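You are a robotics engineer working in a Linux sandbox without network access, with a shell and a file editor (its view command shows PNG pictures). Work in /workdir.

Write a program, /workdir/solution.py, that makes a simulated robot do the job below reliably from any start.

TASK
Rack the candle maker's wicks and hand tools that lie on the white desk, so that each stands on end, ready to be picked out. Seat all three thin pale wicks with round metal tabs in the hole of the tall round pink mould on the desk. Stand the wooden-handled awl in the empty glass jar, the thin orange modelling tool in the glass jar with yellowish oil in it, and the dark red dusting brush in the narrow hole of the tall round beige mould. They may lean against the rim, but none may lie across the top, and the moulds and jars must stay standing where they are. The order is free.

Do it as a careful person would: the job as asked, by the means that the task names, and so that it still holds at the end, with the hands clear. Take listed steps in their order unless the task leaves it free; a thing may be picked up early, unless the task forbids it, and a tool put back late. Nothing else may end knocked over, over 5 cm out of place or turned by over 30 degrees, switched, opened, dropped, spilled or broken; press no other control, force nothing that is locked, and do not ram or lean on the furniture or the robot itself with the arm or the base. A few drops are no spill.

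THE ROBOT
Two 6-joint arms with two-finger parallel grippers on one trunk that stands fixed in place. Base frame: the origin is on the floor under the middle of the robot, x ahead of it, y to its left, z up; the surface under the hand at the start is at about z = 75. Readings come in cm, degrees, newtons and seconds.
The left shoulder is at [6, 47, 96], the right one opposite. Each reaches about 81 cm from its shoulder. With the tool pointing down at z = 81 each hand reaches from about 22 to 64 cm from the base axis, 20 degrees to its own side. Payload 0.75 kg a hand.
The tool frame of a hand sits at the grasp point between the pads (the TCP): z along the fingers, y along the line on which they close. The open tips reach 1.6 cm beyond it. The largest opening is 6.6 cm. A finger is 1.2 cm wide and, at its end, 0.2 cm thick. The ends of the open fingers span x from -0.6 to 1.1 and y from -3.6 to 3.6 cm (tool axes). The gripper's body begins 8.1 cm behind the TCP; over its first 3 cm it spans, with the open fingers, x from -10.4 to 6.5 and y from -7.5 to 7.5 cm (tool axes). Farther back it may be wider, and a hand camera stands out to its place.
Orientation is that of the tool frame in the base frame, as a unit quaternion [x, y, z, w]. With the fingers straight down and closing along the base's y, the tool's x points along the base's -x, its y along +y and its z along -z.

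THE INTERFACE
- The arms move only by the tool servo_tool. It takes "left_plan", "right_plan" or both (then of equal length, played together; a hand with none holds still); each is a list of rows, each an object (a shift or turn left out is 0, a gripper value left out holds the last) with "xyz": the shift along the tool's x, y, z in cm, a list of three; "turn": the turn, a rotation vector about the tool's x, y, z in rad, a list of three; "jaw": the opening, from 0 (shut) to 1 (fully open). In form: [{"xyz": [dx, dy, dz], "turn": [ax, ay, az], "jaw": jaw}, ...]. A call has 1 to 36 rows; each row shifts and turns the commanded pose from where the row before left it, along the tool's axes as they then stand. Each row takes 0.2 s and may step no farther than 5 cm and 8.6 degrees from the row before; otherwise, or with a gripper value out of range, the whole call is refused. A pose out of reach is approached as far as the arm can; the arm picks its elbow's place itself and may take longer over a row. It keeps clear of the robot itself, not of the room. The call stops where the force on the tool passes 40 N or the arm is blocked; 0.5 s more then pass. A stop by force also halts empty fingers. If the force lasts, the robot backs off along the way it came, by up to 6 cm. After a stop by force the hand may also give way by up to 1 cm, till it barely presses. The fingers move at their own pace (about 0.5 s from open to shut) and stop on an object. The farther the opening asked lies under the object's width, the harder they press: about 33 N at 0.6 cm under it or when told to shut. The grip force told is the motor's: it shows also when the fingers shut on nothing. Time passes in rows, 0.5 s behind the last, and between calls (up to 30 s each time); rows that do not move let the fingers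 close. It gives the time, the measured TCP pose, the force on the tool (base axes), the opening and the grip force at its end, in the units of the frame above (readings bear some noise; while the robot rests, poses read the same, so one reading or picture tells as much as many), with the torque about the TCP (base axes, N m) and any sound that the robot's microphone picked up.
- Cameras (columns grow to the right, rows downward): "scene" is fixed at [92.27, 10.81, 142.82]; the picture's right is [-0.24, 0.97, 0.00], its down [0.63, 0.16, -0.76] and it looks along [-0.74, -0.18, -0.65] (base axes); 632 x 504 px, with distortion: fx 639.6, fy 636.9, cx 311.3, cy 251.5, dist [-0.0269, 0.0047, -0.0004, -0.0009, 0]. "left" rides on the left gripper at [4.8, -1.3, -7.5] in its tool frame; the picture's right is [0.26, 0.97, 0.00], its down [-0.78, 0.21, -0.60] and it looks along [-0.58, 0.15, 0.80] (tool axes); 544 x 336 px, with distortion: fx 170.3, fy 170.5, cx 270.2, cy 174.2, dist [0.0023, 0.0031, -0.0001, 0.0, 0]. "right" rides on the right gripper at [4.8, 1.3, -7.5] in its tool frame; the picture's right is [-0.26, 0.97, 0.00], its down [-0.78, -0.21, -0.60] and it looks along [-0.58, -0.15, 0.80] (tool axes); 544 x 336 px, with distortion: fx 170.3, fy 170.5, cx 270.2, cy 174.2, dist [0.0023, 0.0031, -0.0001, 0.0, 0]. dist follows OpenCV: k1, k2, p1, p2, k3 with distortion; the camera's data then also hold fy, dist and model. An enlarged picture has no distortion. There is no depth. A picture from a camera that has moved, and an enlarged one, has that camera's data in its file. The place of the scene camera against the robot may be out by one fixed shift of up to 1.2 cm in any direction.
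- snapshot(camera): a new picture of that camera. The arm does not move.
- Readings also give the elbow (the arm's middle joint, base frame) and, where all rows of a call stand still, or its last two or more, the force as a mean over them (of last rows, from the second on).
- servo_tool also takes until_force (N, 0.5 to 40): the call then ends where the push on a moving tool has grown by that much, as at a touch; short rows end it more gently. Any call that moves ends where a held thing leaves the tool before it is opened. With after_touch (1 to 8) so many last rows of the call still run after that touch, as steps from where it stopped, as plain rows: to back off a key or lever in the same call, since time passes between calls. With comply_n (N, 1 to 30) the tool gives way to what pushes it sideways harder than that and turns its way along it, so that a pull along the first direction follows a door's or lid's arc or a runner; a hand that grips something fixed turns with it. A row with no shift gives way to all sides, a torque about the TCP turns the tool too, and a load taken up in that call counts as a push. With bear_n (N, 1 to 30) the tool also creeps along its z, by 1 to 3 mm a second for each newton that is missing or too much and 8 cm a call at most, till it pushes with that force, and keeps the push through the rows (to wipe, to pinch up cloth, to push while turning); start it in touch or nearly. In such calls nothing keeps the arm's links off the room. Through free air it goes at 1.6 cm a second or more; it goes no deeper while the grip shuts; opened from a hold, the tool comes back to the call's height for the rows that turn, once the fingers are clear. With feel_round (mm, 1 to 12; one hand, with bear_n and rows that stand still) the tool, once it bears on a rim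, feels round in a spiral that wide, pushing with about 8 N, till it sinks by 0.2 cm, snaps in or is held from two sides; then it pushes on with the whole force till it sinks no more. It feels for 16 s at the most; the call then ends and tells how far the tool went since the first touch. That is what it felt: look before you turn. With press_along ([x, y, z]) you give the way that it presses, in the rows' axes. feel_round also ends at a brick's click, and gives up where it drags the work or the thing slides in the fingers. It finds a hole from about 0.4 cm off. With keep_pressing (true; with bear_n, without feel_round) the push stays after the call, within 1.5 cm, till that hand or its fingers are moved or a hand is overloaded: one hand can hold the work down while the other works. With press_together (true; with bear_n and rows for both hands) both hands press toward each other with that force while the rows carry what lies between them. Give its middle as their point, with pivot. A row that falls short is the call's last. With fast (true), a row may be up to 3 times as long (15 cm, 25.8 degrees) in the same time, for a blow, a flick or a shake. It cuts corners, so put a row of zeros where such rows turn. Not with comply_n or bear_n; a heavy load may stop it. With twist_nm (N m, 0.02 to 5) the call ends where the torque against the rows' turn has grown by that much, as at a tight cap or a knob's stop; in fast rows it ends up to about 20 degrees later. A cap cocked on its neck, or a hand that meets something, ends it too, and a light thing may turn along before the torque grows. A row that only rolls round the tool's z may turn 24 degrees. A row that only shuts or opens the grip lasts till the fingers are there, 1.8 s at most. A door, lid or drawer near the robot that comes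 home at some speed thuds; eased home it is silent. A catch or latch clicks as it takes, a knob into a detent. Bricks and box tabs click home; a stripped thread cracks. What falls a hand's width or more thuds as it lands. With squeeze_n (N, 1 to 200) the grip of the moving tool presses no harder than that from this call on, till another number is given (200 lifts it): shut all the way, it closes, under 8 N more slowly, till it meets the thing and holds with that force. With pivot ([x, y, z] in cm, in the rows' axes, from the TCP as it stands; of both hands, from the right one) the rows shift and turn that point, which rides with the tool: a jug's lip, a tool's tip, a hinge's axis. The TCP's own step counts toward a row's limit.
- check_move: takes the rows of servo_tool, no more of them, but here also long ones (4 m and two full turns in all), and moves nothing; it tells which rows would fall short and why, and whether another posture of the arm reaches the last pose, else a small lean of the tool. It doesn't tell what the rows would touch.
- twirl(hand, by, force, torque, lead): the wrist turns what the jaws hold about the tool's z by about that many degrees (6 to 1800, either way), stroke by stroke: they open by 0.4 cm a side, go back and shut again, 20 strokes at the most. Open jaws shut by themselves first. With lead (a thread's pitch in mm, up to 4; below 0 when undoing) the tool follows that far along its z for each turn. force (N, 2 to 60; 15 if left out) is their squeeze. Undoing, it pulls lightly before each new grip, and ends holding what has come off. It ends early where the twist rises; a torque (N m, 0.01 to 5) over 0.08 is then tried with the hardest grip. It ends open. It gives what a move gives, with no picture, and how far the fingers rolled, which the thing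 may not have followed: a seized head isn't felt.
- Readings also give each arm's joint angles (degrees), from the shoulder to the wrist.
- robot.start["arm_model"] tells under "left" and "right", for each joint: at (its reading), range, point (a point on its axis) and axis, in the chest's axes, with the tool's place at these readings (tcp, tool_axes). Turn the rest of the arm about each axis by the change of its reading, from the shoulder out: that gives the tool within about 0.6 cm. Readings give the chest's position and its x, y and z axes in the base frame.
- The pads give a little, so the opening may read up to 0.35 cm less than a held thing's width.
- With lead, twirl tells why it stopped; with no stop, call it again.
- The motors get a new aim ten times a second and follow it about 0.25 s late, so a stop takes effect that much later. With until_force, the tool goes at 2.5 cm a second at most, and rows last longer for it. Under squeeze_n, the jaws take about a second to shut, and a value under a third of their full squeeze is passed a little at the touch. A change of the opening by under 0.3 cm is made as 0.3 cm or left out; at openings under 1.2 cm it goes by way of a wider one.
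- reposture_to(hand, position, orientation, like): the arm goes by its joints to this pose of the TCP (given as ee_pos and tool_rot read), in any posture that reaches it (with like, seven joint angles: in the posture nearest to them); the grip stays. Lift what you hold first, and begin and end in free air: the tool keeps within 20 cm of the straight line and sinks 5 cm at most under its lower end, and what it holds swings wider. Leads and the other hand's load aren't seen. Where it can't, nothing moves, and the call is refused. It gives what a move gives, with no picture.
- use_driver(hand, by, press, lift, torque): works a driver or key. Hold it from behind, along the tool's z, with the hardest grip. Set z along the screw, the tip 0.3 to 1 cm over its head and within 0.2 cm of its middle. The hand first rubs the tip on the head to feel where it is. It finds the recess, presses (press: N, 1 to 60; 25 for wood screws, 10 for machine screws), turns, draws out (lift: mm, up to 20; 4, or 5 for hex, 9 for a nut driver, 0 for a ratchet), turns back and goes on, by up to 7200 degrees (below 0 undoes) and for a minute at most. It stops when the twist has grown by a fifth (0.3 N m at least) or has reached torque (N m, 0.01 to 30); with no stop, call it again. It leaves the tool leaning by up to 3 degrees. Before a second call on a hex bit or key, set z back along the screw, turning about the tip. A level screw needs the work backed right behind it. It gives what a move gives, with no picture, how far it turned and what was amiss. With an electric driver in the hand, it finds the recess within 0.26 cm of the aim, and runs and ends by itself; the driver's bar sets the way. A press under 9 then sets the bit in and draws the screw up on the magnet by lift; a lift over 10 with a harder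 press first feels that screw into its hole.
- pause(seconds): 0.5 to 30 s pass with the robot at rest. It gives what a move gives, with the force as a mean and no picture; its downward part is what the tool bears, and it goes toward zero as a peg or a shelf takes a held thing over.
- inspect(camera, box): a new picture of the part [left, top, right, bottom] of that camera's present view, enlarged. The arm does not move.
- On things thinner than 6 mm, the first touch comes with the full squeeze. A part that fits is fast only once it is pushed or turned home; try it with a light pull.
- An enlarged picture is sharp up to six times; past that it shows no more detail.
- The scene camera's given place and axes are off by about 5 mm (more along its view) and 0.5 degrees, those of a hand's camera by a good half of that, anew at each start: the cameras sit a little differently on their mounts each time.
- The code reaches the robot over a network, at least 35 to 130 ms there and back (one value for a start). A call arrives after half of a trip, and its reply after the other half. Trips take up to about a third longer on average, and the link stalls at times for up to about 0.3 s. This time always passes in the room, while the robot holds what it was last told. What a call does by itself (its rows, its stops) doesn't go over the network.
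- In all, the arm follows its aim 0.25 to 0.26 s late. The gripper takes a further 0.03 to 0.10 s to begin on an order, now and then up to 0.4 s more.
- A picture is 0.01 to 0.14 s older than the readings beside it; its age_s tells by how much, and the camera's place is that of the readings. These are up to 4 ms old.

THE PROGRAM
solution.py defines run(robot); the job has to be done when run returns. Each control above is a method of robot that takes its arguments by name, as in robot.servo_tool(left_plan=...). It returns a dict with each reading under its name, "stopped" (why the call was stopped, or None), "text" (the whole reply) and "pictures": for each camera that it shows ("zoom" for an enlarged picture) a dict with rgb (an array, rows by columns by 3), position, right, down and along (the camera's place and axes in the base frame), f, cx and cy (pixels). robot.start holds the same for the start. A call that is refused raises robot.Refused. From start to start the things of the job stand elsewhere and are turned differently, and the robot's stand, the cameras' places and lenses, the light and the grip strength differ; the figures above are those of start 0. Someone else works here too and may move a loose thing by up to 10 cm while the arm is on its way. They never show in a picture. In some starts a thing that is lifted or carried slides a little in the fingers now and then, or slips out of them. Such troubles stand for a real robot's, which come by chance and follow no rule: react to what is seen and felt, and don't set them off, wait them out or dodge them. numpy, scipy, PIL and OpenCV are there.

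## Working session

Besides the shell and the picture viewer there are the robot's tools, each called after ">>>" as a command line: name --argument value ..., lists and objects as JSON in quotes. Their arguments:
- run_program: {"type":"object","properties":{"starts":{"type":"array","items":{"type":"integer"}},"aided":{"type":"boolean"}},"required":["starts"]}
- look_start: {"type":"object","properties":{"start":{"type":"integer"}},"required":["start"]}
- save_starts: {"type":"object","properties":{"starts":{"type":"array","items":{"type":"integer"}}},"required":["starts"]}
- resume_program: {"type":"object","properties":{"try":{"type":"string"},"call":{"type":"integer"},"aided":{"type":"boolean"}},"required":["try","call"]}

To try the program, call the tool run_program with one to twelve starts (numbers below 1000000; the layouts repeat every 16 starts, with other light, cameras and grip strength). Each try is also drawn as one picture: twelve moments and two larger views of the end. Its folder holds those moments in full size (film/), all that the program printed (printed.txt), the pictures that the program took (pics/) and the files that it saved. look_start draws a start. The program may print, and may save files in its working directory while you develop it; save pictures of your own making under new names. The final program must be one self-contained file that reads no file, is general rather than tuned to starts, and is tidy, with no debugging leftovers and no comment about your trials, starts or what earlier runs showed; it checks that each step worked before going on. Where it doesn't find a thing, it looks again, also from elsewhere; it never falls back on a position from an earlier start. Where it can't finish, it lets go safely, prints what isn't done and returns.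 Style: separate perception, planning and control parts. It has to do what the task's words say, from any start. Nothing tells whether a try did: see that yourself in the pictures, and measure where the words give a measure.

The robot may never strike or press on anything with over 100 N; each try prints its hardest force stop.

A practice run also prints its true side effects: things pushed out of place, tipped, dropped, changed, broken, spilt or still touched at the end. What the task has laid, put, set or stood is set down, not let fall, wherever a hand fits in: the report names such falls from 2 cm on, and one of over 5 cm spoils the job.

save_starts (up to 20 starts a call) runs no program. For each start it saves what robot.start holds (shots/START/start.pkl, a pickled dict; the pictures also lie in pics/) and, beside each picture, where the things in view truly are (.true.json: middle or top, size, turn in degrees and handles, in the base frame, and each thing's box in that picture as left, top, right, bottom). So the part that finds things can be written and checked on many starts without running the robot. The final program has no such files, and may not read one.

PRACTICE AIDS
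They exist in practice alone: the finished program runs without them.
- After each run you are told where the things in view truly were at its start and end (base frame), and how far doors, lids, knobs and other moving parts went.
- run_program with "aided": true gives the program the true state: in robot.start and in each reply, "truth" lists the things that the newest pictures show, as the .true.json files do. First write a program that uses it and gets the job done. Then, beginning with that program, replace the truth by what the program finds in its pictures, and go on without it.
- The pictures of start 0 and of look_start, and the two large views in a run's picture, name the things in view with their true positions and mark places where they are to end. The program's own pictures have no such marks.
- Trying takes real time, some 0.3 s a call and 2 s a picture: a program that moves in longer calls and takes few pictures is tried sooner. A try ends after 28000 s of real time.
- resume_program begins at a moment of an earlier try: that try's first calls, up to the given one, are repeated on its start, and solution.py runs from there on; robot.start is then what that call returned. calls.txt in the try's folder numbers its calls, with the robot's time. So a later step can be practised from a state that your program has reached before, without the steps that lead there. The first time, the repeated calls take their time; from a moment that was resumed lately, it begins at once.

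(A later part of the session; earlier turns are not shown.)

>>> run_program --starts '[713,301,720,721,722,723,724,725,726,727,728,730]'

```text
start 713: the program ran to its end; ended at 469 s after 622 calls; force stops 0; side effects: none; picture: runs/065_start713/film.png
truly, at the start (base frame, cm): tabbed wick middle [27.0, 20.0, 75.3], turned -90.0 degrees; tall pink tulip mould middle [40.6, 23.8, 78.0], turned -111.0 degrees; tabbed wick middle [37.0, 12.0, 75.4], turned -90.0 degrees; tabbed wick middle [27.0, 28.0, 75.3], turned -90.0 degrees; wooden awl middle [28.8, 5.8, 75.7], turned -171.0 degrees; empty candle jar middle [44.0, -1.0, 78.4], turned -90.0 degrees; orange modelling tool middle [30.5, -8.0, 75.5], turned -173.0 degrees; empty candle jar middle [51.5, 12.1, 78.4], turned 102.0 degrees; dusting brush middle [35.3, -36.3, 75.6], turned -32.0 degrees; tall rosebud mould middle [50.1, -19.4, 78.0], turned 167.0 degrees; warming plate cord middle [59.9, -24.0, 75.7]; warming plate middle [68.8, 26.3, 80.4], turned -88.0 degrees
truly, at the end (base frame, cm): tabbed wick middle [41.1, 23.4, 82.0], turned -10.0 degrees; tall pink tulip mould middle [40.6, 23.8, 78.0], turned -111.0 degrees; tabbed wick middle [40.0, 23.9, 82.0], turned 175.0 degrees; tabbed wick middle [40.3, 25.6, 82.0], turned 67.0 degrees; wooden awl middle [46.0, -1.0, 81.9], turned 179.0 degrees; empty candle jar middle [44.0, -1.0, 78.4], turned -90.0 degrees; orange modelling tool middle [54.1, 11.5, 82.4], turned -8.0 degrees; empty candle jar middle [51.5, 12.1, 78.4], turned 102.0 degrees; dusting brush middle [47.6, -16.4, 84.9], turned 125.0 degrees; tall rosebud mould middle [50.1, -19.4, 78.0], turned 167.0 degrees; small weighing cup middle [16.5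, 67.5, 77.3], turned -90.0 degrees
truly, parts that move: fan button slides from 0 (shut) to 2 (open) mm: -0 at the start, -0 to -0 on the way, -0 at the end; fan rotor turns from 0 (shut) to 360 (open) degrees: 0 at the start, 0 to 0 on the way, 0 at the end; dial turns from 0 (shut) to 355 (open) degrees: 0 at the start, 0 to 0 on the way, 0 at the end; wick case lid turns from 0 (shut) to 125 (open) degrees: -0 at the start, -0 to -0 on the way, -0 at the end
Trying again: the wick is not where it was seen
All wicks and tools stand in their holders.

start 301: the program ran to its end; ended at 475 s after 616 calls; force stops 0; side effects: none; picture: runs/065_start301/film.png
truly, at the start (base frame, cm): tabbed wick middle [27.0, 20.0, 75.3], turned -90.0 degrees; tall pink tulip mould middle [41.9, 22.3, 78.0], turned 168.0 degrees; tabbed wick middle [37.0, 12.0, 75.4], turned -90.0 degrees; tabbed wick middle [27.0, 28.0, 75.3], turned -90.0 degrees; wooden awl middle [28.8, 4.8, 75.7], turned 39.0 degrees; empty candle jar middle [51.4, -1.3, 78.4], turned 7.0 degrees; orange modelling tool middle [33.1, -11.1, 75.5], turned -73.0 degrees; empty candle jar middle [53.2, 9.5, 78.4], turned 85.0 degrees; dusting brush middle [44.6, -28.2, 75.6], turned 38.0 degrees; tall rosebud mould middle [47.6, -16.9, 78.0], turned -92.0 degrees; warming plate middle [68.8, 26.3, 80.4], turned -88.0 degrees
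truly, at the end (base frame, cm): tabbed wick middle [42.0, 23.2, 82.0], turned 123.0 degrees; tall pink tulip mould middle [41.9, 22.3, 78.0], turned 168.0 degrees; tabbed wick middle [42.3, 21.7, 82.0], turned -117.0 degrees; tabbed wick middle [41.2, 22.3, 82.0], turned 99.0 degrees; wooden awl middle [52.8, -1.8, 81.2], turned 162.0 degrees; empty candle jar middle [51.4, -1.3, 78.4], turned 7.0 degrees; orange modelling tool middle [55.9, 9.7, 82.4], turned -178.0 degrees; empty candle jar middle [53.2, 9.5, 78.4], turned 85.0 degrees; dusting brush middle [50.7, -19.3, 84.8], turned -37.0 degrees; tall rosebud mould middle [47.6, -16.9, 78.0], turned -92.0 degrees
truly, parts that move: fan button slides from 0 (shut) to 2 (open) mm: -0 at the start, -0 to -0 on the way, -0 at the end; fan rotor turns from 0 (shut) to 360 (open) degrees: 0 at the start, 0 to 0 on the way, 0 at the end; wick case lid turns from 0 (shut) to 125 (open) degrees: -0 at the start, -0 to -0 on the way, -0 at the end; dial turns from 0 (shut) to 355 (open) degrees: 0 at the start, 0 to 0 on the way, 0 at the end
Trying again: the brush is not where it was seen
Trying again: the brush is not where it was seen
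All wicks and tools stand in their holders.

start 720: the program ran to its end; ended at 470 s after 570 calls; force stops 0; side effects: none; picture: runs/065_start720/film.png
truly, at the start (base frame, cm): tabbed wick middle [27.0, 20.0, 75.3], turned -90.0 degrees; tall pink tulip mould middle [41.8, 21.4, 78.0], turned -148.0 degrees; tabbed wick middle [37.0, 12.0, 75.4], turned -90.0 degrees; tabbed wick middle [27.0, 28.0, 75.3], turned -90.0 degrees; wooden awl middle [24.3, 5.0, 75.7], turned -96.0 degrees; empty candle jar middle [50.3, -5.6, 78.4], turned -169.0 degrees; orange modelling tool middle [34.2, -11.8, 75.5], turned -89.0 degrees; empty candle jar middle [49.4, 7.4, 78.4], turned -178.0 degrees; dusting brush middle [24.8, -21.8, 75.6], turned -86.0 degrees; tall rosebud mould middle [46.7, -23.8, 78.0], turned 87.0 degrees; warming plate middle [68.8, 26.3, 80.4], turned -88.0 degrees; warming plate cord middle [59.9, -24.0, 75.7]; fan button middle [70.4, 4.1, 77.9], slid to -0.0 (shut 0.0, open 0.2); blue hand fan middle [72.5, 4.7, 76.8], turned -74.0 degrees
truly, at the end (base frame, cm): tabbed wick middle [41.5, 20.7, 82.0], turned 96.0 degrees; tall pink tulip mould middle [41.8, 21.4, 78.0], turned -148.0 degrees; tabbed wick middle [42.1, 21.8, 82.0], turned 31.0 degrees; tabbed wick middle [40.2, 22.2, 82.0], turned -139.0 degrees; wooden awl middle [50.9, -7.0, 81.2], turned 97.0 degrees; empty candle jar middle [50.3, -5.6, 78.4], turned -169.0 degrees; orange modelling tool middle [51.7, 5.9, 82.5], turned -33.0 degrees; empty candle jar middle [49.4, 7.4, 78.4], turned -178.0 degrees; dusting brush middle [49.0, -26.9, 84.8], turned -50.0 degrees; tall rosebud mould middle [46.7, -23.8, 78.0], turned 87.0 degrees
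truly, parts that move: fan button slides from 0 (shut) to 2 (open) mm: -0 at the start, -0 to -0 on the way, -0 at the end; fan rotor turns from 0 (shut) to 360 (open) degrees: 0 at the start, 0 to 0 on the way, 0 at the end; wick case lid turns from 0 (shut) to 125 (open) degrees: -0 at the start, -0 to -0 on the way, -0 at the end; dial turns from 0 (shut) to 355 (open) degrees: 0 at the start, 0 to 0 on the way, 0 at the end
All wicks and tools stand in their holders.

start 721: the program ran to its end; ended at 487 s after 607 calls; force stops 0; side effects: none; picture: runs/065_start721/film.png
truly, at the start (base frame, cm): tabbed wick middle [27.0, 20.0, 75.3], turned -90.0 degrees; tall pink tulip mould middle [41.9, 21.0, 78.0], turned 91.0 degrees; tabbed wick middle [37.0, 12.0, 75.4], turned -90.0 degrees; tabbed wick middle [27.0, 28.0, 75.3], turned -90.0 degrees; wooden awl middle [31.7, 2.8, 75.7], turned -167.0 degrees; empty candle jar middle [47.0, 4.4, 78.4], turned 73.0 degrees; orange modelling tool middle [28.0, -10.8, 75.5], turned -57.0 degrees; empty candle jar middle [54.5, 15.9, 78.4], turned -12.0 degrees; dusting brush middle [29.8, -34.4, 75.6], turned -67.0 degrees; tall rosebud mould middle [40.1, -15.8, 78.0], turned -93.0 degrees; warming plate middle [68.8, 26.3, 80.4], turned -88.0 degrees; warming plate cord middle [59.9, -24.0, 75.7]; fan button middle [70.4, 4.1, 77.9], slid to -0.0 (shut 0.0, open 0.2); blue hand fan middle [72.5, 4.7, 76.8], turned -74.0 degrees
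truly, at the end (base frame, cm): tabbed wick middle [42.6, 20.6, 82.0], turned 24.0 degrees; tall pink tulip mould middle [41.9, 21.0, 78.0], turned 91.0 degrees; tabbed wick middle [40.9, 22.5, 82.0], turned -172.0 degrees; tabbed wick middle [41.3, 20.8, 82.0], turned -42.0 degrees; wooden awl middle [48.5, 4.2, 81.2], turned -180.0 degrees; empty candle jar middle [47.0, 4.4, 78.4], turned 73.0 degrees; orange modelling tool middle [57.1, 16.6, 82.4], turned -166.0 degrees; empty candle jar middle [54.5, 15.9, 78.4], turned -12.0 degrees; dusting brush middle [40.0, -11.9, 84.8], turned 91.0 degrees; tall rosebud mould middle [40.1, -15.8, 78.0], turned -93.0 degrees; small weighing cup middle [16.5, 67.5, 77.3], turned -90.0 degrees
truly, parts that move: fan button slides from 0 (shut) to 2 (open) mm: -0 at the start, -0 to -0 on the way, -0 at the end; fan rotor turns from 0 (shut) to 360 (open) degrees: 0 at the start, 0 to 0 on the way, 0 at the end; top drawer unit drawer slides from 0 (shut) to 535 (open) mm: 0 at the start, 0 to 0 on the way, 0 at the end; dial turns from 0 (shut) to 355 (open) degrees: 0 at the start, 0 to 0 on the way, 0 at the end
All wicks and tools stand in their holders.

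start 722: the program ran to its end; ended at 446 s after 598 calls; force stops 0; side effects: none; picture: runs/065_start722/film.png
truly, at the start (base frame, cm): tabbed wick middle [27.0, 20.0, 75.3], turned -90.0 degrees; tall pink tulip mould middle [52.3, 21.1, 78.0], turned 78.0 degrees; tabbed wick middle [37.0, 12.0, 75.4], turned -90.0 degrees; tabbed wick middle [27.0, 28.0, 75.3], turned -90.0 degrees; wooden awl middle [32.2, 3.8, 75.7], turned 133.0 degrees; empty candle jar middle [44.0, -1.0, 78.4], turned -90.0 degrees; orange modelling tool middle [44.2, -7.6, 75.5], turned -6.0 degrees; empty candle jar middle [54.2, 8.1, 78.4], turned -179.0 degrees; dusting brush middle [36.0, -34.2, 75.6], turned -111.0 degrees; tall rosebud mould middle [44.9, -20.0, 78.0], turned 107.0 degrees; warming plate cord middle [59.9, -24.0, 75.7]; warming plate middle [68.8, 26.3, 80.4], turned -88.0 degrees
truly, at the end (base frame, cm): tabbed wick middle [53.1, 21.1, 82.0], turned 154.0 degrees; tall pink tulip mould middle [52.3, 21.1, 78.0], turned 78.0 degrees; tabbed wick middle [51.8, 20.4, 82.0], turned -167.0 degrees; tabbed wick middle [52.1, 22.3, 82.0], turned 155.0 degrees; wooden awl middle [45.4, -0.5, 81.2], turned -165.0 degrees; empty candle jar middle [44.0, -1.0, 78.4], turned -90.0 degrees; orange modelling tool middle [51.5, 8.0, 82.4], turned 2.0 degrees; empty candle jar middle [54.2, 8.1, 78.4], turned -179.0 degrees; dusting brush middle [42.7, -16.8, 84.8], turned 121.0 degrees; tall rosebud mould middle [44.9, -20.0, 78.0], turned 107.0 degrees; small weighing cup middle [16.5, 67.5, 77.3], turned -90.0 degrees; warming plate cord middle [59.9, -24.0, 75.7]
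truly, parts that move: fan button slides from 0 (shut) to 2 (open) mm: -0 at the start, -0 to -0 on the way, -0 at the end; fan rotor turns from 0 (shut) to 360 (open) degrees: 0 at the start, 0 to 0 on the way, 0 at the end; dial turns from 0 (shut) to 355 (open) degrees: 0 at the start, 0 to 0 on the way, 0 at the end; top drawer unit drawer slides from 0 (shut) to 535 (open) mm: 0 at the start, 0 to 0 on the way, 0 at the end; middle drawer unit drawer slides from 0 (shut) to 535 (open) mm: 0 at the start, 0 to 0 on the way, 0 at the end
All wicks and tools stand in their holders.

start 723: the program ran to its end; ended at 464 s after 569 calls; force stops 0; side effects: none; picture: runs/065_start723/film.png
truly, at the start (base frame, cm): tabbed wick middle [32.0, 20.0, 75.3], turned -90.0 degrees; tall pink tulip mould middle [49.6, 23.8, 78.0], turned 20.0 degrees; tabbed wick middle [42.0, 12.0, 75.4], turned -90.0 degrees; tabbed wick middle [32.0, 28.0, 75.3], turned -90.0 degrees; wooden awl middle [34.4, 4.5, 75.7], turned -176.0 degrees; empty candle jar middle [49.0, -1.0, 78.4], turned -90.0 degrees; orange modelling tool middle [36.4, -10.3, 75.5], turned -91.0 degrees; empty candle jar middle [57.8, 3.8, 78.4], turned -157.0 degrees; dusting brush middle [43.0, -32.0, 75.6], turned -145.0 degrees; tall rosebud mould middle [44.9, -12.8, 78.0], turned 7.0 degrees; warming plate cord middle [64.9, -24.0, 75.7]
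truly, at the end (base frame, cm): tabbed wick middle [49.9, 25.6, 82.0], turned 61.0 degrees; tall pink tulip mould middle [49.6, 23.8, 78.0], turned 20.0 degrees; tabbed wick middle [50.1, 23.4, 82.0], turned -155.0 degrees; tabbed wick middle [48.8, 23.7, 82.0], turned 70.0 degrees; wooden awl middle [50.4, -0.4, 81.2], turned -140.0 degrees; empty candle jar middle [49.0, -1.0, 78.4], turned -90.0 degrees; orange modelling tool middle [59.7, 5.7, 82.4], turned -131.0 degrees; empty candle jar middle [57.8, 3.8, 78.4], turned -157.0 degrees; dusting brush middle [44.7, -8.9, 84.8], turned 92.0 degrees; tall rosebud mould middle [44.9, -12.8, 78.0], turned 7.0 degrees; small weighing cup middle [21.5, 67.5, 77.3], turned -90.0 degrees
truly, parts that move: fan rotor turns from 0 (shut) to 360 (open) degrees: 0 at the start, 0 to 0 on the way, 0 at the end; fan button slides from 0 (shut) to 2 (open) mm: -0 at the start, -0 to -0 on the way, -0 at the end; wick case lid turns from 0 (shut) to 125 (open) degrees: -0 at the start, -0 to -0 on the way, -0 at the end; dial turns from 0 (shut) to 355 (open) degrees: 0 at the start, 0 to 0 on the way, 0 at the end
All wicks and tools stand in their holders.

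start 724: the program ran to its end; ended at 519 s after 614 calls; force stops 0; side effects: none; picture: runs/065_start724/film.png
truly, at the start (base frame, cm): tabbed wick middle [27.0, 20.0, 75.3], turned -90.0 degrees; tall pink tulip mould middle [46.2, 22.1, 78.0], turned -108.0 degrees; tabbed wick middle [37.0, 12.0, 75.4], turned -90.0 degrees; tabbed wick middle [27.0, 28.0, 75.3], turned -90.0 degrees; wooden awl middle [34.8, -1.1, 75.7], turned -46.0 degrees; empty candle jar middle [52.9, 1.8, 78.4], turned -91.0 degrees; orange modelling tool middle [24.3, -22.5, 75.5], turned -98.0 degrees; empty candle jar middle [48.0, 11.1, 78.4], turned 66.0 degrees; dusting brush middle [32.0, -42.9, 75.6], turned -76.0 degrees; tall rosebud mould middle [43.1, -12.7, 78.0], turned -71.0 degrees; warming plate cord middle [59.9, -24.0, 75.7]
truly, at the end (base frame, cm): tabbed wick middle [45.5, 22.1, 82.0], turned 58.0 degrees; tall pink tulip mould middle [46.2, 22.1, 78.0], turned -108.0 degrees; tabbed wick middle [46.8, 21.7, 82.0], turned 65.0 degrees; tabbed wick middle [46.8, 23.8, 82.0], turned 49.0 degrees; wooden awl middle [54.1, 2.7, 81.2], turned -142.0 degrees; empty candle jar middle [52.9, 1.8, 78.4], turned -91.0 degrees; orange modelling tool middle [50.7, 11.2, 82.5], turned 0.0 degrees; empty candle jar middle [47.9, 11.1, 78.4], turned 65.0 degrees; dusting brush middle [42.3, -8.9, 84.9], turned 99.0 degrees; tall rosebud mould middle [43.1, -12.7, 78.0], turned -71.0 degrees; small weighing cup middle [16.5, 67.5, 77.3], turned -90.0 degrees; warming plate cord middle [59.9, -24.0, 75.7]
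truly, parts that move: fan button slides from 0 (shut) to 2 (open) mm: -0 at the start, -0 to -0 on the way, -0 at the end; fan rotor turns from 0 (shut) to 360 (open) degrees: 0 at the start, 0 to 0 on the way, 0 at the end; top drawer unit drawer slides from 0 (shut) to 535 (open) mm: 0 at the start, 0 to 0 on the way, 0 at the end; dial turns from 0 (shut) to 355 (open) degrees: 0 at the start, 0 to 0 on the way, 0 at the end; wick case lid turns from 0 (shut) to 125 (open) degrees: -0 at the start, -0 to -0 on the way, -0 at the end
All wicks and tools stand in their holders.

start 725: the program ran to its end; ended at 476 s after 590 calls; force stops 0; side effects: none; picture: runs/065_start725/film.png
truly, at the start (base frame, cm): tabbed wick middle [27.0, 30.0, 75.3], turned -90.0 degrees; tall pink tulip mould middle [53.3, 32.2, 78.0], turned 34.0 degrees; tabbed wick middle [37.0, 22.0, 75.4], turned -90.0 degrees; tabbed wick middle [27.0, 38.0, 75.3], turned -90.0 degrees; wooden awl middle [31.3, 14.0, 75.7], turned 172.0 degrees; empty candle jar middle [48.2, 6.4, 78.4], turned 43.0 degrees; orange modelling tool middle [31.2, 3.7, 75.5], turned -162.0 degrees; empty candle jar middle [49.4, 20.5, 78.4], turned 178.0 degrees; dusting brush middle [32.3, -28.5, 75.6], turned -91.0 degrees; tall rosebud mould middle [51.0, -5.7, 78.0], turned 12.0 degrees; warming plate cord middle [59.9, -14.0, 75.7]
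truly, at the end (base frame, cm): tabbed wick middle [51.7, 31.2, 82.0], turned 152.0 degrees; tall pink tulip mould middle [53.3, 32.2, 78.0], turned 34.0 degrees; tabbed wick middle [54.1, 32.1, 82.0], turned -142.0 degrees; tabbed wick middle [52.9, 34.0, 82.0], turned 50.0 degrees; wooden awl middle [49.7, 6.4, 81.2], turned 175.0 degrees; empty candle jar middle [48.2, 6.4, 78.4], turned 43.0 degrees; orange modelling tool middle [52.1, 20.4, 82.4], turned 179.0 degrees; empty candle jar middle [49.4, 20.5, 78.4], turned 178.0 degrees; dusting brush middle [48.8, -2.5, 84.8], turned 126.0 degrees; tall rosebud mould middle [51.0, -5.7, 78.0], turned 12.0 degrees
truly, parts that move: fan button slides from 0 (shut) to 2 (open) mm: -0 at the start, -0 to -0 on the way, -0 at the end; fan rotor turns from 0 (shut) to 360 (open) degrees: 0 at the start, 0 to 0 on the way, 0 at the end; dial turns from 0 (shut) to 355 (open) degrees: 0 at the start, 0 to 0 on the way, 0 at the end; wick case lid turns from 0 (shut) to 125 (open) degrees: -0 at the start, -0 to -0 on the way, -0 at the end
All wicks and tools stand in their holders.

start 726: the program ran to its end; ended at 473 s after 595 calls; force stops 0; side effects: none; picture: runs/065_start726/film.png
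truly, at the start (base frame, cm): tabbed wick middle [27.0, 25.0, 75.3], turned -90.0 degrees; tall pink tulip mould middle [52.5, 28.8, 78.0], turned -105.0 degrees; tabbed wick middle [37.0, 17.0, 75.4], turned -90.0 degrees; tabbed wick middle [27.0, 33.0, 75.3], turned -90.0 degrees; wooden awl middle [28.9, 4.5, 75.7], turned 0.0 degrees; empty candle jar middle [52.3, 2.5, 78.4], turned -44.0 degrees; orange modelling tool middle [37.5, -9.2, 75.5], turned -82.0 degrees; empty candle jar middle [53.3, 14.4, 78.4], turned -76.0 degrees; dusting brush middle [35.2, -34.1, 75.6], turned -129.0 degrees; tall rosebud mould middle [46.3, -10.0, 78.0], turned 129.0 degrees
truly, at the end (base frame, cm): tabbed wick middle [53.2, 28.8, 82.0], turned -176.0 degrees; tall pink tulip mould middle [52.5, 28.8, 78.0], turned -105.0 degrees; tabbed wick middle [52.0, 29.7, 82.0], turned -156.0 degrees; tabbed wick middle [52.1, 26.9, 81.8], turned -66.0 degrees; wooden awl middle [53.6, 3.3, 81.3], turned -147.0 degrees; empty candle jar middle [52.3, 2.5, 78.4], turned -44.0 degrees; orange modelling tool middle [56.0, 14.4, 82.4], turned -177.0 degrees; empty candle jar middle [53.3, 14.4, 78.4], turned -76.0 degrees; dusting brush middle [45.5, -6.1, 84.8], turned 100.0 degrees; tall rosebud mould middle [46.3, -10.0, 78.0], turned 129.0 degrees
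truly, parts that move: fan button slides from 0 (shut) to 2 (open) mm: -0 at the start, -0 to -0 on the way, -0 at the end; fan rotor turns from 0 (shut) to 360 (open) degrees: 0 at the start, 0 to 0 on the way, 0 at the end; wick case lid turns from 0 (shut) to 125 (open) degrees: -0 at the start, -0 to -0 on the way, -0 at the end; dial turns from 0 (shut) to 355 (open) degrees: 0 at the start, 0 to 0 on the way, 0 at the end
Trying again: the wick is not where it was seen
All wicks and tools stand in their holders.

start 727: the program ran to its end; ended at 490 s after 586 calls; force stops 0; side effects: none; picture: runs/065_start727/film.png
truly, at the start (base frame, cm): tabbed wick middle [27.0, 25.0, 75.3], turned -90.0 degrees; tall pink tulip mould middle [42.8, 28.1, 78.0], turned -115.0 degrees; tabbed wick middle [37.0, 17.0, 75.4], turned -90.0 degrees; tabbed wick middle [27.0, 33.0, 75.3], turned -90.0 degrees; wooden awl middle [24.6, -6.9, 75.7], turned -93.0 degrees; empty candle jar middle [44.0, 4.0, 78.4], turned -90.0 degrees; orange modelling tool middle [36.3, -10.9, 75.5], turned -85.0 degrees; empty candle jar middle [51.2, 13.6, 78.4], turned -160.0 degrees; dusting brush middle [41.4, -32.5, 75.6], turned -86.0 degrees; tall rosebud mould middle [47.6, -9.2, 78.0], turned -177.0 degrees; warming plate cord middle [59.9, -19.0, 75.7]
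truly, at the end (base frame, cm): tabbed wick middle [41.9, 29.7, 82.0], turned 93.0 degrees; tall pink tulip mould middle [42.8, 28.1, 78.0], turned -115.0 degrees; tabbed wick middle [42.4, 27.5, 82.0], turned 146.0 degrees; tabbed wick middle [43.4, 28.3, 82.0], turned 73.0 degrees; wooden awl middle [45.4, 3.5, 81.2], turned 157.0 degrees; empty candle jar middle [44.0, 4.0, 78.4], turned -90.0 degrees; orange modelling tool middle [53.5, 12.2, 82.4], turned 148.0 degrees; empty candle jar middle [51.2, 13.6, 78.4], turned -160.0 degrees; dusting brush middle [50.3, -12.0, 84.8], turned -47.0 degrees; tall rosebud mould middle [47.6, -9.2, 78.0], turned -177.0 degrees
truly, parts that move: fan rotor turns from 0 (shut) to 360 (open) degrees: 0 at the start, 0 to 0 on the way, 0 at the end; fan button slides from 0 (shut) to 2 (open) mm: -0 at the start, -0 to -0 on the way, -0 at the end; wick case lid turns from 0 (shut) to 125 (open) degrees: -0 at the start, -0 to -0 on the way, -0 at the end; dial turns from 0 (shut) to 355 (open) degrees: 0 at the start, 0 to 0 on the way, 0 at the end
All wicks and tools stand in their holders.

start 728: the program ran to its end; ended at 545 s after 641 calls; force stops 0; side effects: none; picture: runs/065_start728/film.png
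truly, at the start (base frame, cm): tabbed wick middle [27.0, 25.0, 75.3], turned -90.0 degrees; tall pink tulip mould middle [47.5, 27.8, 78.0], turned -65.0 degrees; tabbed wick middle [37.0, 17.0, 75.4], turned -90.0 degrees; tabbed wick middle [27.0, 33.0, 75.3], turned -90.0 degrees; wooden awl middle [29.5, 6.6, 75.7], turned 162.0 degrees; empty candle jar middle [44.0, 4.0, 78.4], turned -90.0 degrees; orange modelling tool middle [32.1, -8.1, 75.5], turned -104.0 degrees; empty candle jar middle [52.3, 17.2, 78.4], turned 82.0 degrees; dusting brush middle [26.4, -9.3, 75.6], turned 98.0 degrees; tall rosebud mould middle [48.2, -12.0, 78.0], turned -117.0 degrees; warming plate middle [68.8, 31.3, 80.4], turned -88.0 degrees; warming plate cord middle [59.9, -19.0, 75.7]; grey petal veiner middle [70.4, 53.5, 76.4], turned -83.0 degrees; pink silicone mould sheet middle [75.0, 52.5, 75.4], turned -89.0 degrees
truly, at the end (base frame, cm): tabbed wick middle [48.3, 29.4, 82.0], turned 10.0 degrees; tall pink tulip mould middle [47.5, 27.8, 78.0], turned -65.0 degrees; tabbed wick middle [46.8, 27.0, 82.0], turned -123.0 degrees; tabbed wick middle [47.5, 29.7, 81.7], turned 84.0 degrees; wooden awl middle [45.3, 3.3, 81.2], turned 146.0 degrees; empty candle jar middle [44.0, 4.0, 78.4], turned -90.0 degrees; orange modelling tool middle [53.3, 14.6, 82.4], turned 112.0 degrees; empty candle jar middle [52.3, 17.2, 78.4], turned 82.0 degrees; dusting brush middle [51.2, -14.5, 84.8], turned -39.0 degrees; tall rosebud mould middle [48.2, -12.0, 78.0], turned -117.0 degrees
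truly, parts that move: fan rotor turns from 0 (shut) to 360 (open) degrees: 0 at the start, 0 to 0 on the way, 0 at the end; fan button slides from 0 (shut) to 2 (open) mm: -0 at the start, -0 to -0 on the way, -0 at the end; dial turns from 0 (shut) to 355 (open) degrees: 0 at the start, 0 to 0 on the way, 0 at the end; wick case lid turns from 0 (shut) to 125 (open) degrees: -0 at the start, -0 to -0 on the way, -0 at the end
Trying again: the wick caught on its way in
All wicks and tools stand in their holders.

start 730: the program ran to its end; ended at 478 s after 589 calls; force stops 0; side effects: none; picture: runs/065_start730/film.png
truly, at the start (base frame, cm): tabbed wick middle [27.0, 20.0, 75.3], turned -90.0 degrees; tall pink tulip mould middle [54.2, 23.5, 78.0], turned 104.0 degrees; tabbed wick middle [37.0, 12.0, 75.4], turned -90.0 degrees; tabbed wick middle [27.0, 28.0, 75.3], turned -90.0 degrees; wooden awl middle [26.1, -8.1, 75.7], turned -96.0 degrees; empty candle jar middle [44.0, -1.0, 78.4], turned -90.0 degrees; orange modelling tool middle [35.0, -0.3, 75.5], turned 77.0 degrees; empty candle jar middle [51.5, 13.7, 78.4], turned -111.0 degrees; dusting brush middle [40.3, -37.2, 75.6], turned -8.0 degrees; tall rosebud mould middle [52.1, -11.3, 78.0], turned -21.0 degrees; warming plate middle [68.8, 26.3, 80.4], turned -88.0 degrees; warming plate cord middle [59.9, -24.0, 75.7]; fan button middle [70.4, 4.1, 77.9], slid to -0.0 (shut 0.0, open 0.2)
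truly, at the end (base frame, cm): tabbed wick middle [53.5, 25.2, 82.0], turned 113.0 degrees; tall pink tulip mould middle [54.2, 23.5, 78.0], turned 105.0 degrees; tabbed wick middle [54.8, 23.4, 82.0], turned -126.0 degrees; tabbed wick middle [53.5, 23.0, 82.0], turned 126.0 degrees; wooden awl middle [44.7, 0.3, 81.2], turned -116.0 degrees; empty candle jar middle [44.0, -1.0, 78.4], turned -90.0 degrees; orange modelling tool middle [53.5, 15.6, 82.4], turned 41.0 degrees; empty candle jar middle [51.5, 13.7, 78.4], turned -111.0 degrees; dusting brush middle [49.6, -8.3, 84.8], turned 129.0 degrees; tall rosebud mould middle [52.1, -11.3, 78.0], turned -21.0 degrees; small weighing cup middle [16.5, 67.5, 77.3], turned -90.0 degrees; warming plate cord middle [59.9, -24.0, 75.7]
truly, parts that move: fan button slides from 0 (shut) to 2 (open) mm: -0 at the start, -0 to -0 on the way, -0 at the end; fan rotor turns from 0 (shut) to 360 (open) degrees: 0 at the start, 0 to 0 on the way, 0 at the end; dial turns from 0 (shut) to 355 (open) degrees: 0 at the start, 0 to 0 on the way, 0 at the end; hot plate knob turns from 0 (shut) to 240 (open) degrees: 0 at the start, 0 to 0 on the way, 0 at the end
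All wicks and tools stand in their holders.
```

```bash
cd /workdir; for d in runs/065_*; do echo == $d; awk '/RACK/{b=($0~/brush/)} b' $d/out.txt | grep -E "measured|feel|Trying|TIGHT|standing" | cut -c1-100 | tail -n +2; done; grep -hE "TIGHT|CRASH|NOWAY|STOP|REFUSED|OUTOF" runs/065_*/out.txt | cut -c1-150; grep -B14 -A3 "caught" runs/065_start728/out.txt | cut -c1-150; cat dev/pinkend.py; ls runs/065_start713/film
```

```text
== runs/065_start301
Trying again: the brush is not where it was seen
 395 c514   feel True [ 0.07 -0.04  0.11]
 407 c528   measured rough [ 3.46 -0.57  4.01] doubt 0.21 mis 0.6 tilt 28.1 
 414 c539   measured fine [ 0.15 -0.18  0.64] doubt 0.20 mis 0.2 tilt 23.6 
 428 c553   feel False [-0.03  0.04 -0.04]
 440 c565   standing 1/1 views 2 0.90 [ 2.8 -1.7  4. ] t36
 448 c584   standing 3/3 views 2 1.04 [-0.5  0.6  1.1] t5 0.73 [ 0.3 -0.2  1. ] t13 0.47 [-0.7 -0.8 
 457 c594   standing 1/1 views 2 0.95 [ 2.9 -0.1  0.5] t42
 465 c604   standing 1/1 views 2 1.06 [ 1.4 -0.5 -0.4] t38
 472 c614   standing 1/1 views 2 0.99 [ 2.9 -1.8  4. ] t35
== runs/065_start713
 317 c423   measured rough [-0.2  -2.99  1.28] doubt 0.28 mis 0.7 tilt 23.2 
 323 c434   measured fine [-0.03 -0.28  0.45] doubt 0.26 mis 0.1 tilt 21.6 
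 335 c446   feel False [ 0.03 -0.   -0.03]
 345 c458   standing 1/1 views 2 0.85 [-2.3  2.9  3.6] t40
== runs/065_start720
 323 c395   measured rough [-0.95 -0.64  1.49] doubt 0.18 mis 0.5 tilt 24.1 
 330 c405   measured fine [-0.13 -0.3   0.72] doubt 0.18 mis 0.0 tilt 21.5 
 342 c416   feel False [ 0.01  0.02 -0.06]
 354 c428   standing 1/1 views 2 0.92 [ 2.2 -2.6  3.8] t37
== runs/065_start721
 410 c512   measured rough [ 1.49 -1.33  3.67] doubt 0.21 mis 0.2 tilt 22.5 
 417 c524   measured fine [-0.11 -0.34  0.54] doubt 0.19 mis 0.1 tilt 23.1 
 429 c535   feel False [-0.01  0.05 -0.19]
 439 c547   standing 1/1 views 2 0.92 [-0.2  3.6  3.7] t39
 448 c568   standing 2/3 views 2 0.86 [ 0.6 -0.1  1.1] t1 0.85 [-1.3  1.2  0.9] t16
 457 c575   standing 3/3 views 3 0.90 [ 0.7 -0.1  1.1] t3 0.63 [-1.4  1.3  0.8] t21 0.52 [-0.6 -0.1 
 468 c585   standing 1/1 views 2 1.01 [2.6 0.6 0.7] t40
 476 c595   standing 1/1 views 2 1.06 [ 1.4 -0.5 -0.5] t38
 483 c605   standing 1/1 views 2 1.03 [-0.2  3.6  3.7] t39
== runs/065_start722
 378 c508   measured rough [-1.85  0.46  1.26] doubt 0.19 mis 0.3 tilt 22.3 
 385 c519   measured fine [-0.15 -0.15  0.44] doubt 0.20 mis 0.3 tilt 20.2 
 397 c532   feel False [0.   0.01 0.05]
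 410 c544   standing 1/1 views 2 0.88 [-2.1  3.1  3.7] t39
 419 c566   standing 3/3 views 2 1.07 [-0.5 -0.8  1.1] t5 0.95 [-0.1  1.1  1.1] t8 0.97 [ 0.9 -0.1  
 428 c576   standing 1/1 views 2 0.79 [-2.7 -0.3  0.7] t40
 436 c586   standing 1/1 views 2 1.10 [ 1.4  0.4 -0.4] t37
 443 c596   standing 1/1 views 2 0.98 [-2.1  3.1  3.7] t39
== runs/065_start723
 390 c480   measured rough [ 0.75 -1.96  3.08] doubt 0.18 mis 0.3 tilt 26.3 
 397 c492   measured fine [ 0.25 -0.15  0.79] doubt 0.17 mis 0.3 tilt 23.4 
 410 c504   feel False [0.02 0.06 0.2 ]
 423 c516   standing 1/1 views 2 0.90 [0.  3.4 3.9] t37
 433 c537   standing 3/3 views 2 1.00 [ 0.6 -0.4  1.1] t4 0.97 [-0.8 -0.1  1.1] t2 0.88 [0.3 1.9 0.8
 443 c547   standing 1/1 views 2 0.96 [1.8 1.8 0.8] t39
 452 c557   standing 1/1 views 2 1.09 [ 1.6  0.6 -0.4] t38
 461 c567   standing 1/1 views 2 1.01 [0.1 3.5 3.8] t38
== runs/065_start724
 444 c517   measured rough [-1.44  0.19  1.4 ] doubt 0.26 mis 0.2 tilt 23.7 
 451 c528   measured fine [-0.33  0.25  0.89] doubt 0.26 mis 0.5 tilt 21.7 
 454 c535   measured fine [ 0.3  -0.17  0.67] doubt 0.27 mis 0.1 tilt 22.9 
 468 c548   feel False [ 0.  -0.   0.1]
 480 c560   standing 1/1 views 2 0.91 [-0.7  3.3  3.9] t36
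 490 c582   standing 3/3 views 2 0.95 [-0.5 -0.2  1.1] t3 0.85 [0.8 1.7 1. ] t13 0.55 [ 0.6 -0.3  1.
 499 c592   standing 1/1 views 2 1.03 [ 2.6 -0.1  0.8] t39
 507 c602   standing 1/1 views 2 1.10 [ 1.3  0.7 -0.3] t36
 515 c612   standing 1/1 views 2 0.94 [-0.9  3.7  3.6] t40
== runs/065_start725
 407 c501   measured rough [-0.79 -0.78  2.09] doubt 0.21 mis 0.5 tilt 23.4 
 413 c512   measured fine [-0.26  0.04  0.81] doubt 0.21 mis 0.1 tilt 24.2 
 426 c525   feel False [0.08 0.05 0.03]
 440 c537   standing 1/1 views 2 0.91 [-2.2  3.   3.7] t39
 450 c558   standing 3/3 views 2 1.02 [-1.2 -1.2  0.9] t17 0.87 [ 0.5 -0.1  1.1] t5 0.81 [0.5 1.8 0.
 458 c568   standing 1/1 views 2 1.00 [ 2.8 -0.   0.6] t41
 465 c578   standing 1/1 views 2 1.09 [ 1.5 -0.2 -0.5] t39
 473 c588   standing 1/1 views 2 1.02 [-2.1  2.8  3.8] t38
== runs/065_start726
 409 c505   measured rough [ 1.   -2.96  2.5 ] doubt 0.20 mis 0.5 tilt 25.3 
 412 c512   measured fine [ 0.26 -0.33  0.91] doubt 0.19 mis 0.1 tilt 22.9 
 414 c518   measured fine [-0.09  0.14  0.67] doubt 0.19 mis 0.1 tilt 22.6 
 427 c531   feel False [-0.01  0.08  0.14]
 437 c543   standing 1/1 views 2 0.89 [-0.5  3.6  3.8] t38
 446 c563   standing 3/3 views 2 0.91 [ 0.2 -0.2  1.1] t3 1.00 [-0.3 -1.7  0.4] t31 0.88 [0.2 0.7 1.
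 454 c573   standing 1/1 views 2 1.00 [ 2.7 -0.2  0.7] t40
 462 c583   standing 1/1 views 2 0.53 [ 1.5  0.8 -0.4] t38
 470 c593   standing 1/1 views 2 1.01 [-0.6  3.6  3.7] t39
== runs/065_start727
 420 c498   measured rough [ 0.54 -0.47  3.09] doubt 0.18 mis 0.3 tilt 24.9 
 427 c510   measured fine [ 0.07 -0.3   0.77] doubt 0.17 mis 0.2 tilt 21.9 
 439 c522   feel False [ 0.06 -0.07  0.2 ]
 452 c534   standing 1/1 views 2 0.92 [ 2.4 -2.5  3.8] t38
 462 c554   standing 3/3 views 2 1.09 [-0.4  1.5  0.8] t19 1.02 [-0.4 -0.5  1.1] t3 0.67 [0.8 0.2 1.
 471 c564   standing 1/1 views 2 0.94 [ 2.2 -1.4  0.8] t39
 478 c574   standing 1/1 views 2 1.09 [ 1.3 -0.5 -0.4] t38
 486 c584   standing 1/1 views 2 0.99 [ 2.4 -2.5  3.8] t38
== runs/065_start728
 470 c552   measured rough [0.75 0.38 3.1 ] doubt 0.17 mis 0.2 tilt 21.4 
 478 c564   measured fine [0.21 0.16 1.3 ] doubt 0.17 mis 0.1 tilt 21.2 
 490 c576   feel False [0.05 0.04 0.1 ]
 504 c588   standing 1/1 views 2 0.90 [ 2.6 -2.5  3.7] t39
 516 c609   standing 3/3 views 2 0.93 [-0.9 -0.8  1.1] t3 0.91 [-0.   1.7  0.6] t26 0.61 [-0.2  1.8 
 526 c619   standing 1/1 views 2 0.95 [ 0.9 -2.5  0.7] t40
 533 c629   standing 1/1 views 2 1.09 [ 1.2 -0.7 -0.5] t38
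 541 c639   standing 1/1 views 2 0.98 [ 2.7 -2.2  3.8] t38
== runs/065_start730
 395 c490   measured rough [0.75 0.87 3.42] doubt 0.20 mis 0.2 tilt 22.7 
 402 c502   measured fine [-0.1   0.01  0.44] doubt 0.19 mis 0.3 tilt 22.4 
 417 c517   feel False [-0.04 -0.02 -0.17]
 429 c529   standing 1/1 views 2 0.89 [-2.2  2.8  3.7] t39
 439 c550   standing 2/3 views 2 0.90 [ 0.5 -0.4  1.1] t6 0.73 [-1.9  1.1  0.8] t19
 448 c557   standing 3/3 views 3 0.81 [ 0.5 -0.3  1.1] t3 0.59 [-0.6  1.8  0.8] t19 0.57 [-0.7 -0.7 
 460 c567   standing 1/1 views 2 1.03 [1.9 2.  0.7] t40
 467 c577   standing 1/1 views 2 1.09 [ 0.8  1.3 -0.5] t39
 475 c587   standing 1/1 views 2 0.98 [-2.4  3.   3.8] t38
 164 c216 REFUSED reposture_to [ 48.35  16.96   0.   100.59  94.35 -12.56  73.44] [47.9   6.42 99.79] it found no way there; nothing moved
 246 c302 REFUSED reposture_to [ 45.1   19.27   0.    97.48 102.3  -14.66  53.35] [51.19  8.63 99.2 ] it found no way there; nothing moved
 301 c402 REFUSED reposture_to [ 55.95  19.1    0.    99.37  77.8  -10.8   13.93] [42.29  0.22 99.44] it found no way there; nothing moved
 282 c319 REFUSED reposture_to [ 53.99  33.08   0.    78.94  99.64 -11.8   64.45] [48.67  4.88 98.67] it found no way there; nothing moved
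 173 c221   TIGHT left 5.1 4.3 4.3 apart 48.8 held 0.5
 191 c217   TIGHT left 10.8 4.4 4.4 apart 41.6 held 0.2
 223 c252   TIGHT left 4.7 4.7 10.2 apart 47.0 held 0.8
 270 c304   TIGHT left -0.2 -0.2 10.0 apart 47.0 held 9.0
 246 c297 REFUSED reposture_to [ 40.08  13.4    0.   105.18 101.63 -10.2   60.99] [51.09 13.61 99.43] it found no way there; nothing moved
 189 c216   jaws 1.48 -> 0.08
 191 c217   seating 3.4 [-34.  21. 147. -19. -76.   4.] [-0.32  0.56 -3.9 ] away [-0.91  0.24  0.33]
 191 c217   TIGHT left 10.8 4.4 4.4 apart 41.6 held 0.2
 196 c220 REPOSTURE
 198 c223     nb pink mould s 0.93 0.0 r-0
 198 c224     nb jar with oil s 0.89 0.1 r-0
 198 c225     held 1.03 [ 0.12 -0.52 -0.4 ] pin s 0.93 0.0 r-0
 205 c232     held 0.86 [-0.17 -0.38 -0.3 ] pin r 0.95 0.1 r-1
 205 c232   measured rough [-1.94  1.62  1.78] doubt 0.19 mis 0.3 tilt 5.3 
 212 c239     tab 0.96 [-0.15 -0.07  0.12] pin s 0.92 0.0 r-0
 212 c243     tab 0.86 [ 0.09 -0.18 -0.32] pin r 0.99 0.9 r-1
 212 c243   measured fine [-0.59  0.48  0.65] doubt 0.12 mis 0.3 tilt 0.2 
 222 c251   ease 0 -13.3 -13.3 0.00
 222 c251   feel True [ 0.18 -0.07  4.83]
Trying again: the wick caught on its way in
 223 c252   TIGHT left 4.7 4.7 10.2 apart 47.0 held 0.8
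 227 c255 REPOSTURE
 230 c268 survey scene p 0.99 [46.7 27.7] b 0.95 [ 47.2 -12.6] j 0.93 [51.4 17. ] e 0.90 [43.   3.8] | b 1.07 [ 25. -12.] a 1.05 [31.  5.] m 1.05 [31.
import sys,glob,os,cv2,numpy as np
# the last close pictures of the pink mould in each run
ims=[]
n=int(sys.argv[2])
for run in sorted(glob.glob('/workdir/runs/'+sys.argv[1])):
    F=sorted(glob.glob(run+'/pics/*zoom.png'),key=lambda f:int(os.path.basename(f).split('_')[0]))[::-1]
    got=[]
    for f in F:
        im=cv2.imread(f);s=im[::4,::4].astype(float)
        m=(s[...,2]>1.7*s[...,1]+8)&(s[...,0]>1.1*s[...,1])
        h,w=m.shape
        if m.mean()>0.10 and m[h//3:2*h//3,w//3:2*w//3].mean()>0.15:
            k=400/max(im.shape[:2]);im=cv2.resize(im,None,fx=k,fy=k,interpolation=cv2.INTER_AREA);o=np.zeros((400,400,3),np.uint8);o[:im.shape[0],:im.shape[1]]=im
            cv2.putText(o,os.path.basename(run)[9:]+' '+os.path.basename(f)[:-9],(4,20),0,0.7,(255,0,0),2);got.append(o)
            if len(got)==n: break
    ims+=got[::-1]
C=int(sys.argv[3])
while len(ims)%C: ims.append(np.zeros((400,400,3),np.uint8))
cv2.imwrite('/workdir/tmp/a.png',np.vstack([np.hstack(ims[i:i+C]) for i in range(0,len(ims),C)]))
00_0s.png
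01_22s.png
02_48s.png
03_69s.png
04_96s.png
05_120s.png
06_164s.png
07_206s.png
08_259s.png
09_319s.png
10_396s.png
11_469s.png
```

View /workdir/runs/065_start713/film.png

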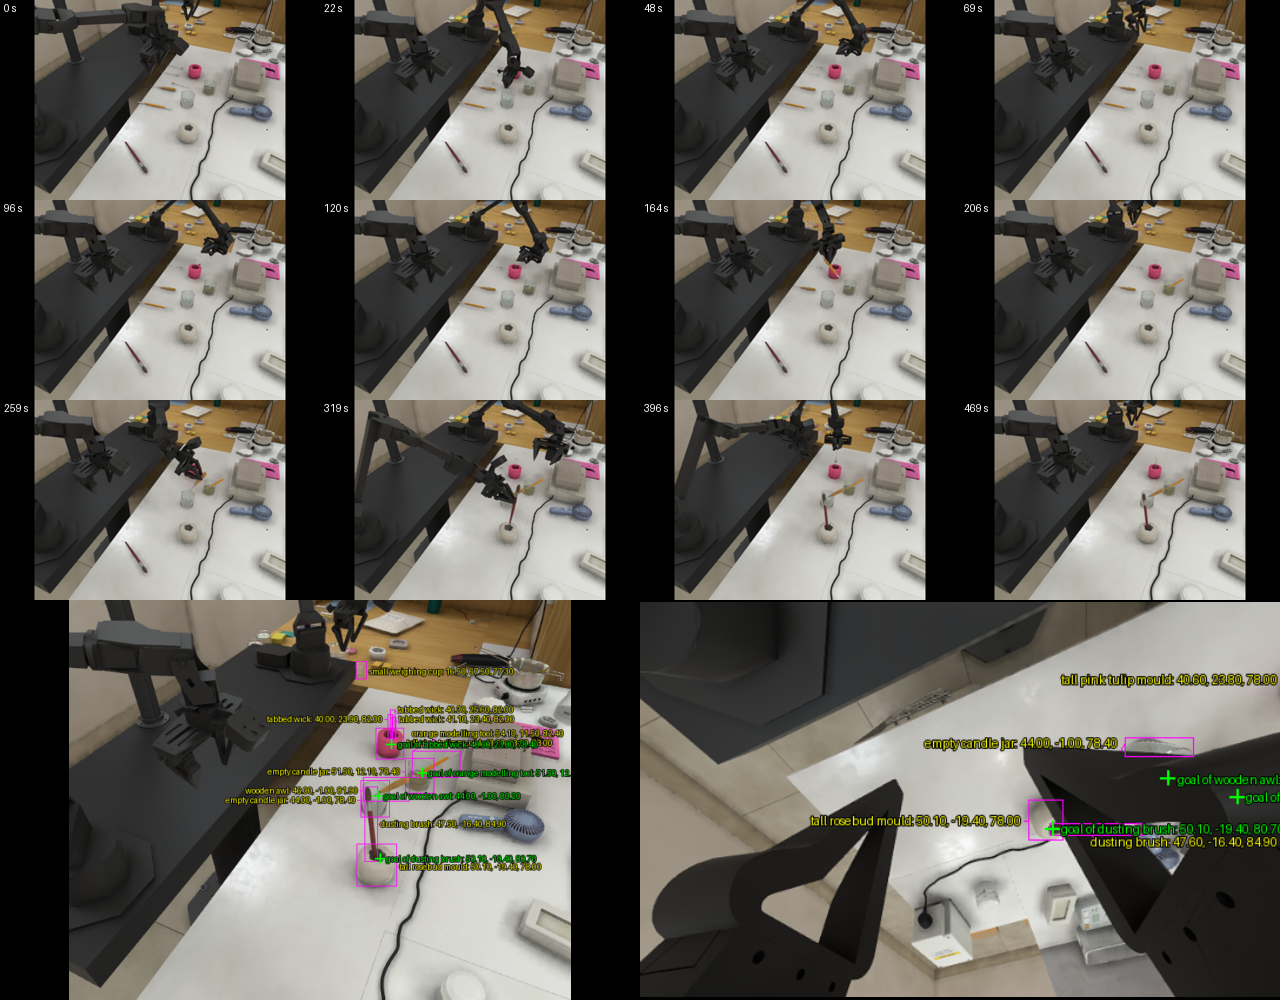

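```bash
cd /workdir; ls runs/065_start713; python - <<'E'
import glob,re,numpy as np
Z=[]
for f in sorted(glob.glob('runs/0[3-6]*/out.txt')):
    cur=None;
    for l in open(f):
        if 'RACK' in l: cur=l.split('RACK ')[1][:3];seat=None
        if 'seating' in l: seat=l
        if 'survey' in l and 'scene' in l and cur and seat is None: pass
        m=re.search(r'standing 1/1 views \d \S+ \[(.*?)\] t(\d+)',l)
        if m and cur=='awl':
            v=np.array(m.group(1).split(),float);Z.append((v[2],np.hypot(*v[:2]),int(m.group(2)),f.split('/')[1]));cur=None
Z.sort();print(len(Z));print(np.histogram([z[0] for z in Z],np.arange(-0.8,1.5,0.2)))
for z in Z[-8:]: print(z)
E
```

```text
calls.txt
film
film.png
log.pkl
out.txt
pics
printed.txt
solution.pyTraceback (most recent call last):
  File "<stdin>", line 6, in <module>
IndexError: list index out of range
```

```bash
cd /workdir; cat > dev/t_awl.py <<'E'
import glob,re,sys,numpy as np
Z=[]
for f in sorted(glob.glob('/workdir/runs/%s/out.txt'%sys.argv[1])):
    cur=None
    for l in open(f):
        if ' RACK ' in l: cur=l.split('RACK ')[1][:3]
        m=re.search(r'standing 1/1 views \d \S+ \[(.*?)\] t(\d+)',l)
        if m and cur==sys.argv[2]:
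            v=np.array(m.group(1).split(),float);Z.append((v[2],round(np.hypot(*v[:2]),1),int(m.group(2)),f.split('/')[-2]));cur=None
Z.sort();print(len(Z));print(np.unique([z[0] for z in Z],return_counts=True))
for z in Z[-7:]: print(*z)
E
python dev/t_awl.py '0[3-6]*' awl;python dev/t_awl.py '0[3-6]*' mod
```

```text
87
(array([-0.9, -0.8, -0.7, -0.6, -0.5, -0.4, -0.3]), array([ 1,  1, 11, 31, 25, 14,  4]))
-0.4 1.6 35 035_start405
-0.4 1.6 37 060_start710
-0.4 1.6 38 065_start726
-0.3 1.2 36 065_start301
-0.3 1.3 33 045_start409
-0.3 1.7 33 035_start403
-0.3 1.8 32 057_start708
87
(array([0.4, 0.5, 0.6, 0.7, 0.8, 0.9, 1. , 1.1, 1.5, 1.6, 1.7]), array([ 1, 16, 33, 18,  7,  6,  1,  1,  2,  1,  1]))
0.9 3.1 35 037_start415
1.0 2.7 35 048_start410
1.1 2.7 33 045_start410
1.5 2.4 28 048_start114
1.5 2.8 28 037_start408
1.6 2.4 27 048_start202
1.7 2.3 25 033_start312
```

```bash
cd /workdir; cat dev/see.py; awk '/RACK/{b=($0~/awl/)} b' runs/065_start713/out.txt | cut -c1-130; tail -6 runs/065_start713/out.txt | cut -c1-120
```

```text
import sys,pickle,glob,cv2,numpy as np
# see.py runs expr(tag,c) cols width [slice]
ims=[]
for r in sys.argv[1].split(','):
  for d in sorted(glob.glob('/workdir/runs/'+r)):
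    L=pickle.load(open(glob.glob(d+'/**/log.pkl',recursive=True)[0],'rb'))
    I=[cv2.imdecode(e['jpg'],1) for e in L if eval(sys.argv[2],dict(e))]
    if len(sys.argv)>5: I=eval('I['+sys.argv[5]+']')
    for i in I: cv2.putText(i,d.split('/')[-1],(4,46),0,0.6,(0,0,255),2)
    ims+=I
cols,w=int(sys.argv[3]),int(sys.argv[4])
ims=[cv2.resize(i,(w,i.shape[0]*w//i.shape[1]),interpolation=cv2.INTER_AREA) for i in ims]
H=max(i.shape[0] for i in ims);o=np.zeros((-(-len(ims)//cols)*H,cols*w,3),np.uint8)
for k,i in enumerate(ims): o[k//cols*H:k//cols*H+i.shape[0],k%cols*w:k%cols*w+w]=i
cv2.imwrite('/workdir/tmp/a.png',o);print(len(ims),o.shape)
 214 c291 RACK awl [31.42  5.58 75.76] 0.5 left [10.6  1.  10.   0. ] [-54.  37.  77.  -9.  70. -59.]
 220 c296   close 1.03 [0.16 0.29] 1.0
 221 c298     nb jar with oil s 0.70 0.1 r0
 221 c299     nb empty jar s 0.89 0.1 r0
 223 c303   close 0.93 [0.15 0.03] 0.3
 227 c308   ease 0 3.0 3.0 0.00
 227 c308   feel True [ 0.02 -0.02  0.25]
 228 c309   jaws 3.2 -> 1.38
 230 c310   seating 0.0 [-61.  47.  53.  52.  61. -80.] [-1.6 -0.  -5.9] away [-0.94  0.    0.33]
 233 c313     nb beige mould s 0.92 0.0 r0
 233 c314     nb empty jar s 0.89 0.0 r0
 233 c315     held 0.91 [ 0.03 -0.27 -0.39] pin s 0.91 0.0 r0
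 240 c322     held 0.49 [0.02 0.05 0.07] pin r 0.73 4.3 r-3
 240 c322   measured rough [-0.29  0.17  1.74] doubt 0.61 mis 0.0 tilt 29.1 
 247 c330     held 0.90 [-0.18 -0.15 -0.06] pin s 0.90 0.0 r0
 247 c334     held 0.38 [-0.14  0.31  0.05] pin r 0.75 3.9 r-4
 247 c334     held 0.38 [-0.14  0.31  0.05] pin r 0.75 3.9 r-4
 254 c341     held 0.59 [0.08 0.2  0.15] pin r 0.77 1.0 r-7
 254 c341   measured fine [-0.2  -0.04  0.73] doubt 0.76 mis 0.0 tilt 26.9 
 273 c363   feel False [-0.03  0.05  0.13]
 274 c364   jaws 1.38 -> 3.17
 283 c375   standing 1/1 views 2 0.83 [ 1.9  0.4 -0.7] t40
 287 c389 survey scene p 0.98 [40.6 24. ] b 0.94 [ 50.1 -19.9] j 0.82 [51.4 12. ] e 0.88 [44.  -1.2] | b 1.08 [ 33. -35.] w 0.77 [
 443 c590   standing 3/3 views 2 0.92 [-0.4 -0.3  1.1] t3 0.78 [-0.3  1.8  0.8] t19 0.74 [0.6 0.1 1.1] t4
 452 c600   standing 1/1 views 2 1.04 [ 2.6 -0.4  0.7] t40
 459 c610   standing 1/1 views 2 0.97 [ 1.9  0.3 -0.7] t41
 466 c620   standing 1/1 views 2 0.97 [-2.3  3.1  3.5] t41
All wicks and tools stand in their holders.
 469 c622 end; cpu 57
```

```bash
cd /workdir; python dev/see.py 065_start713 "600<c<=610" 2 520
```

```text
5 (1242, 1040, 3)
```

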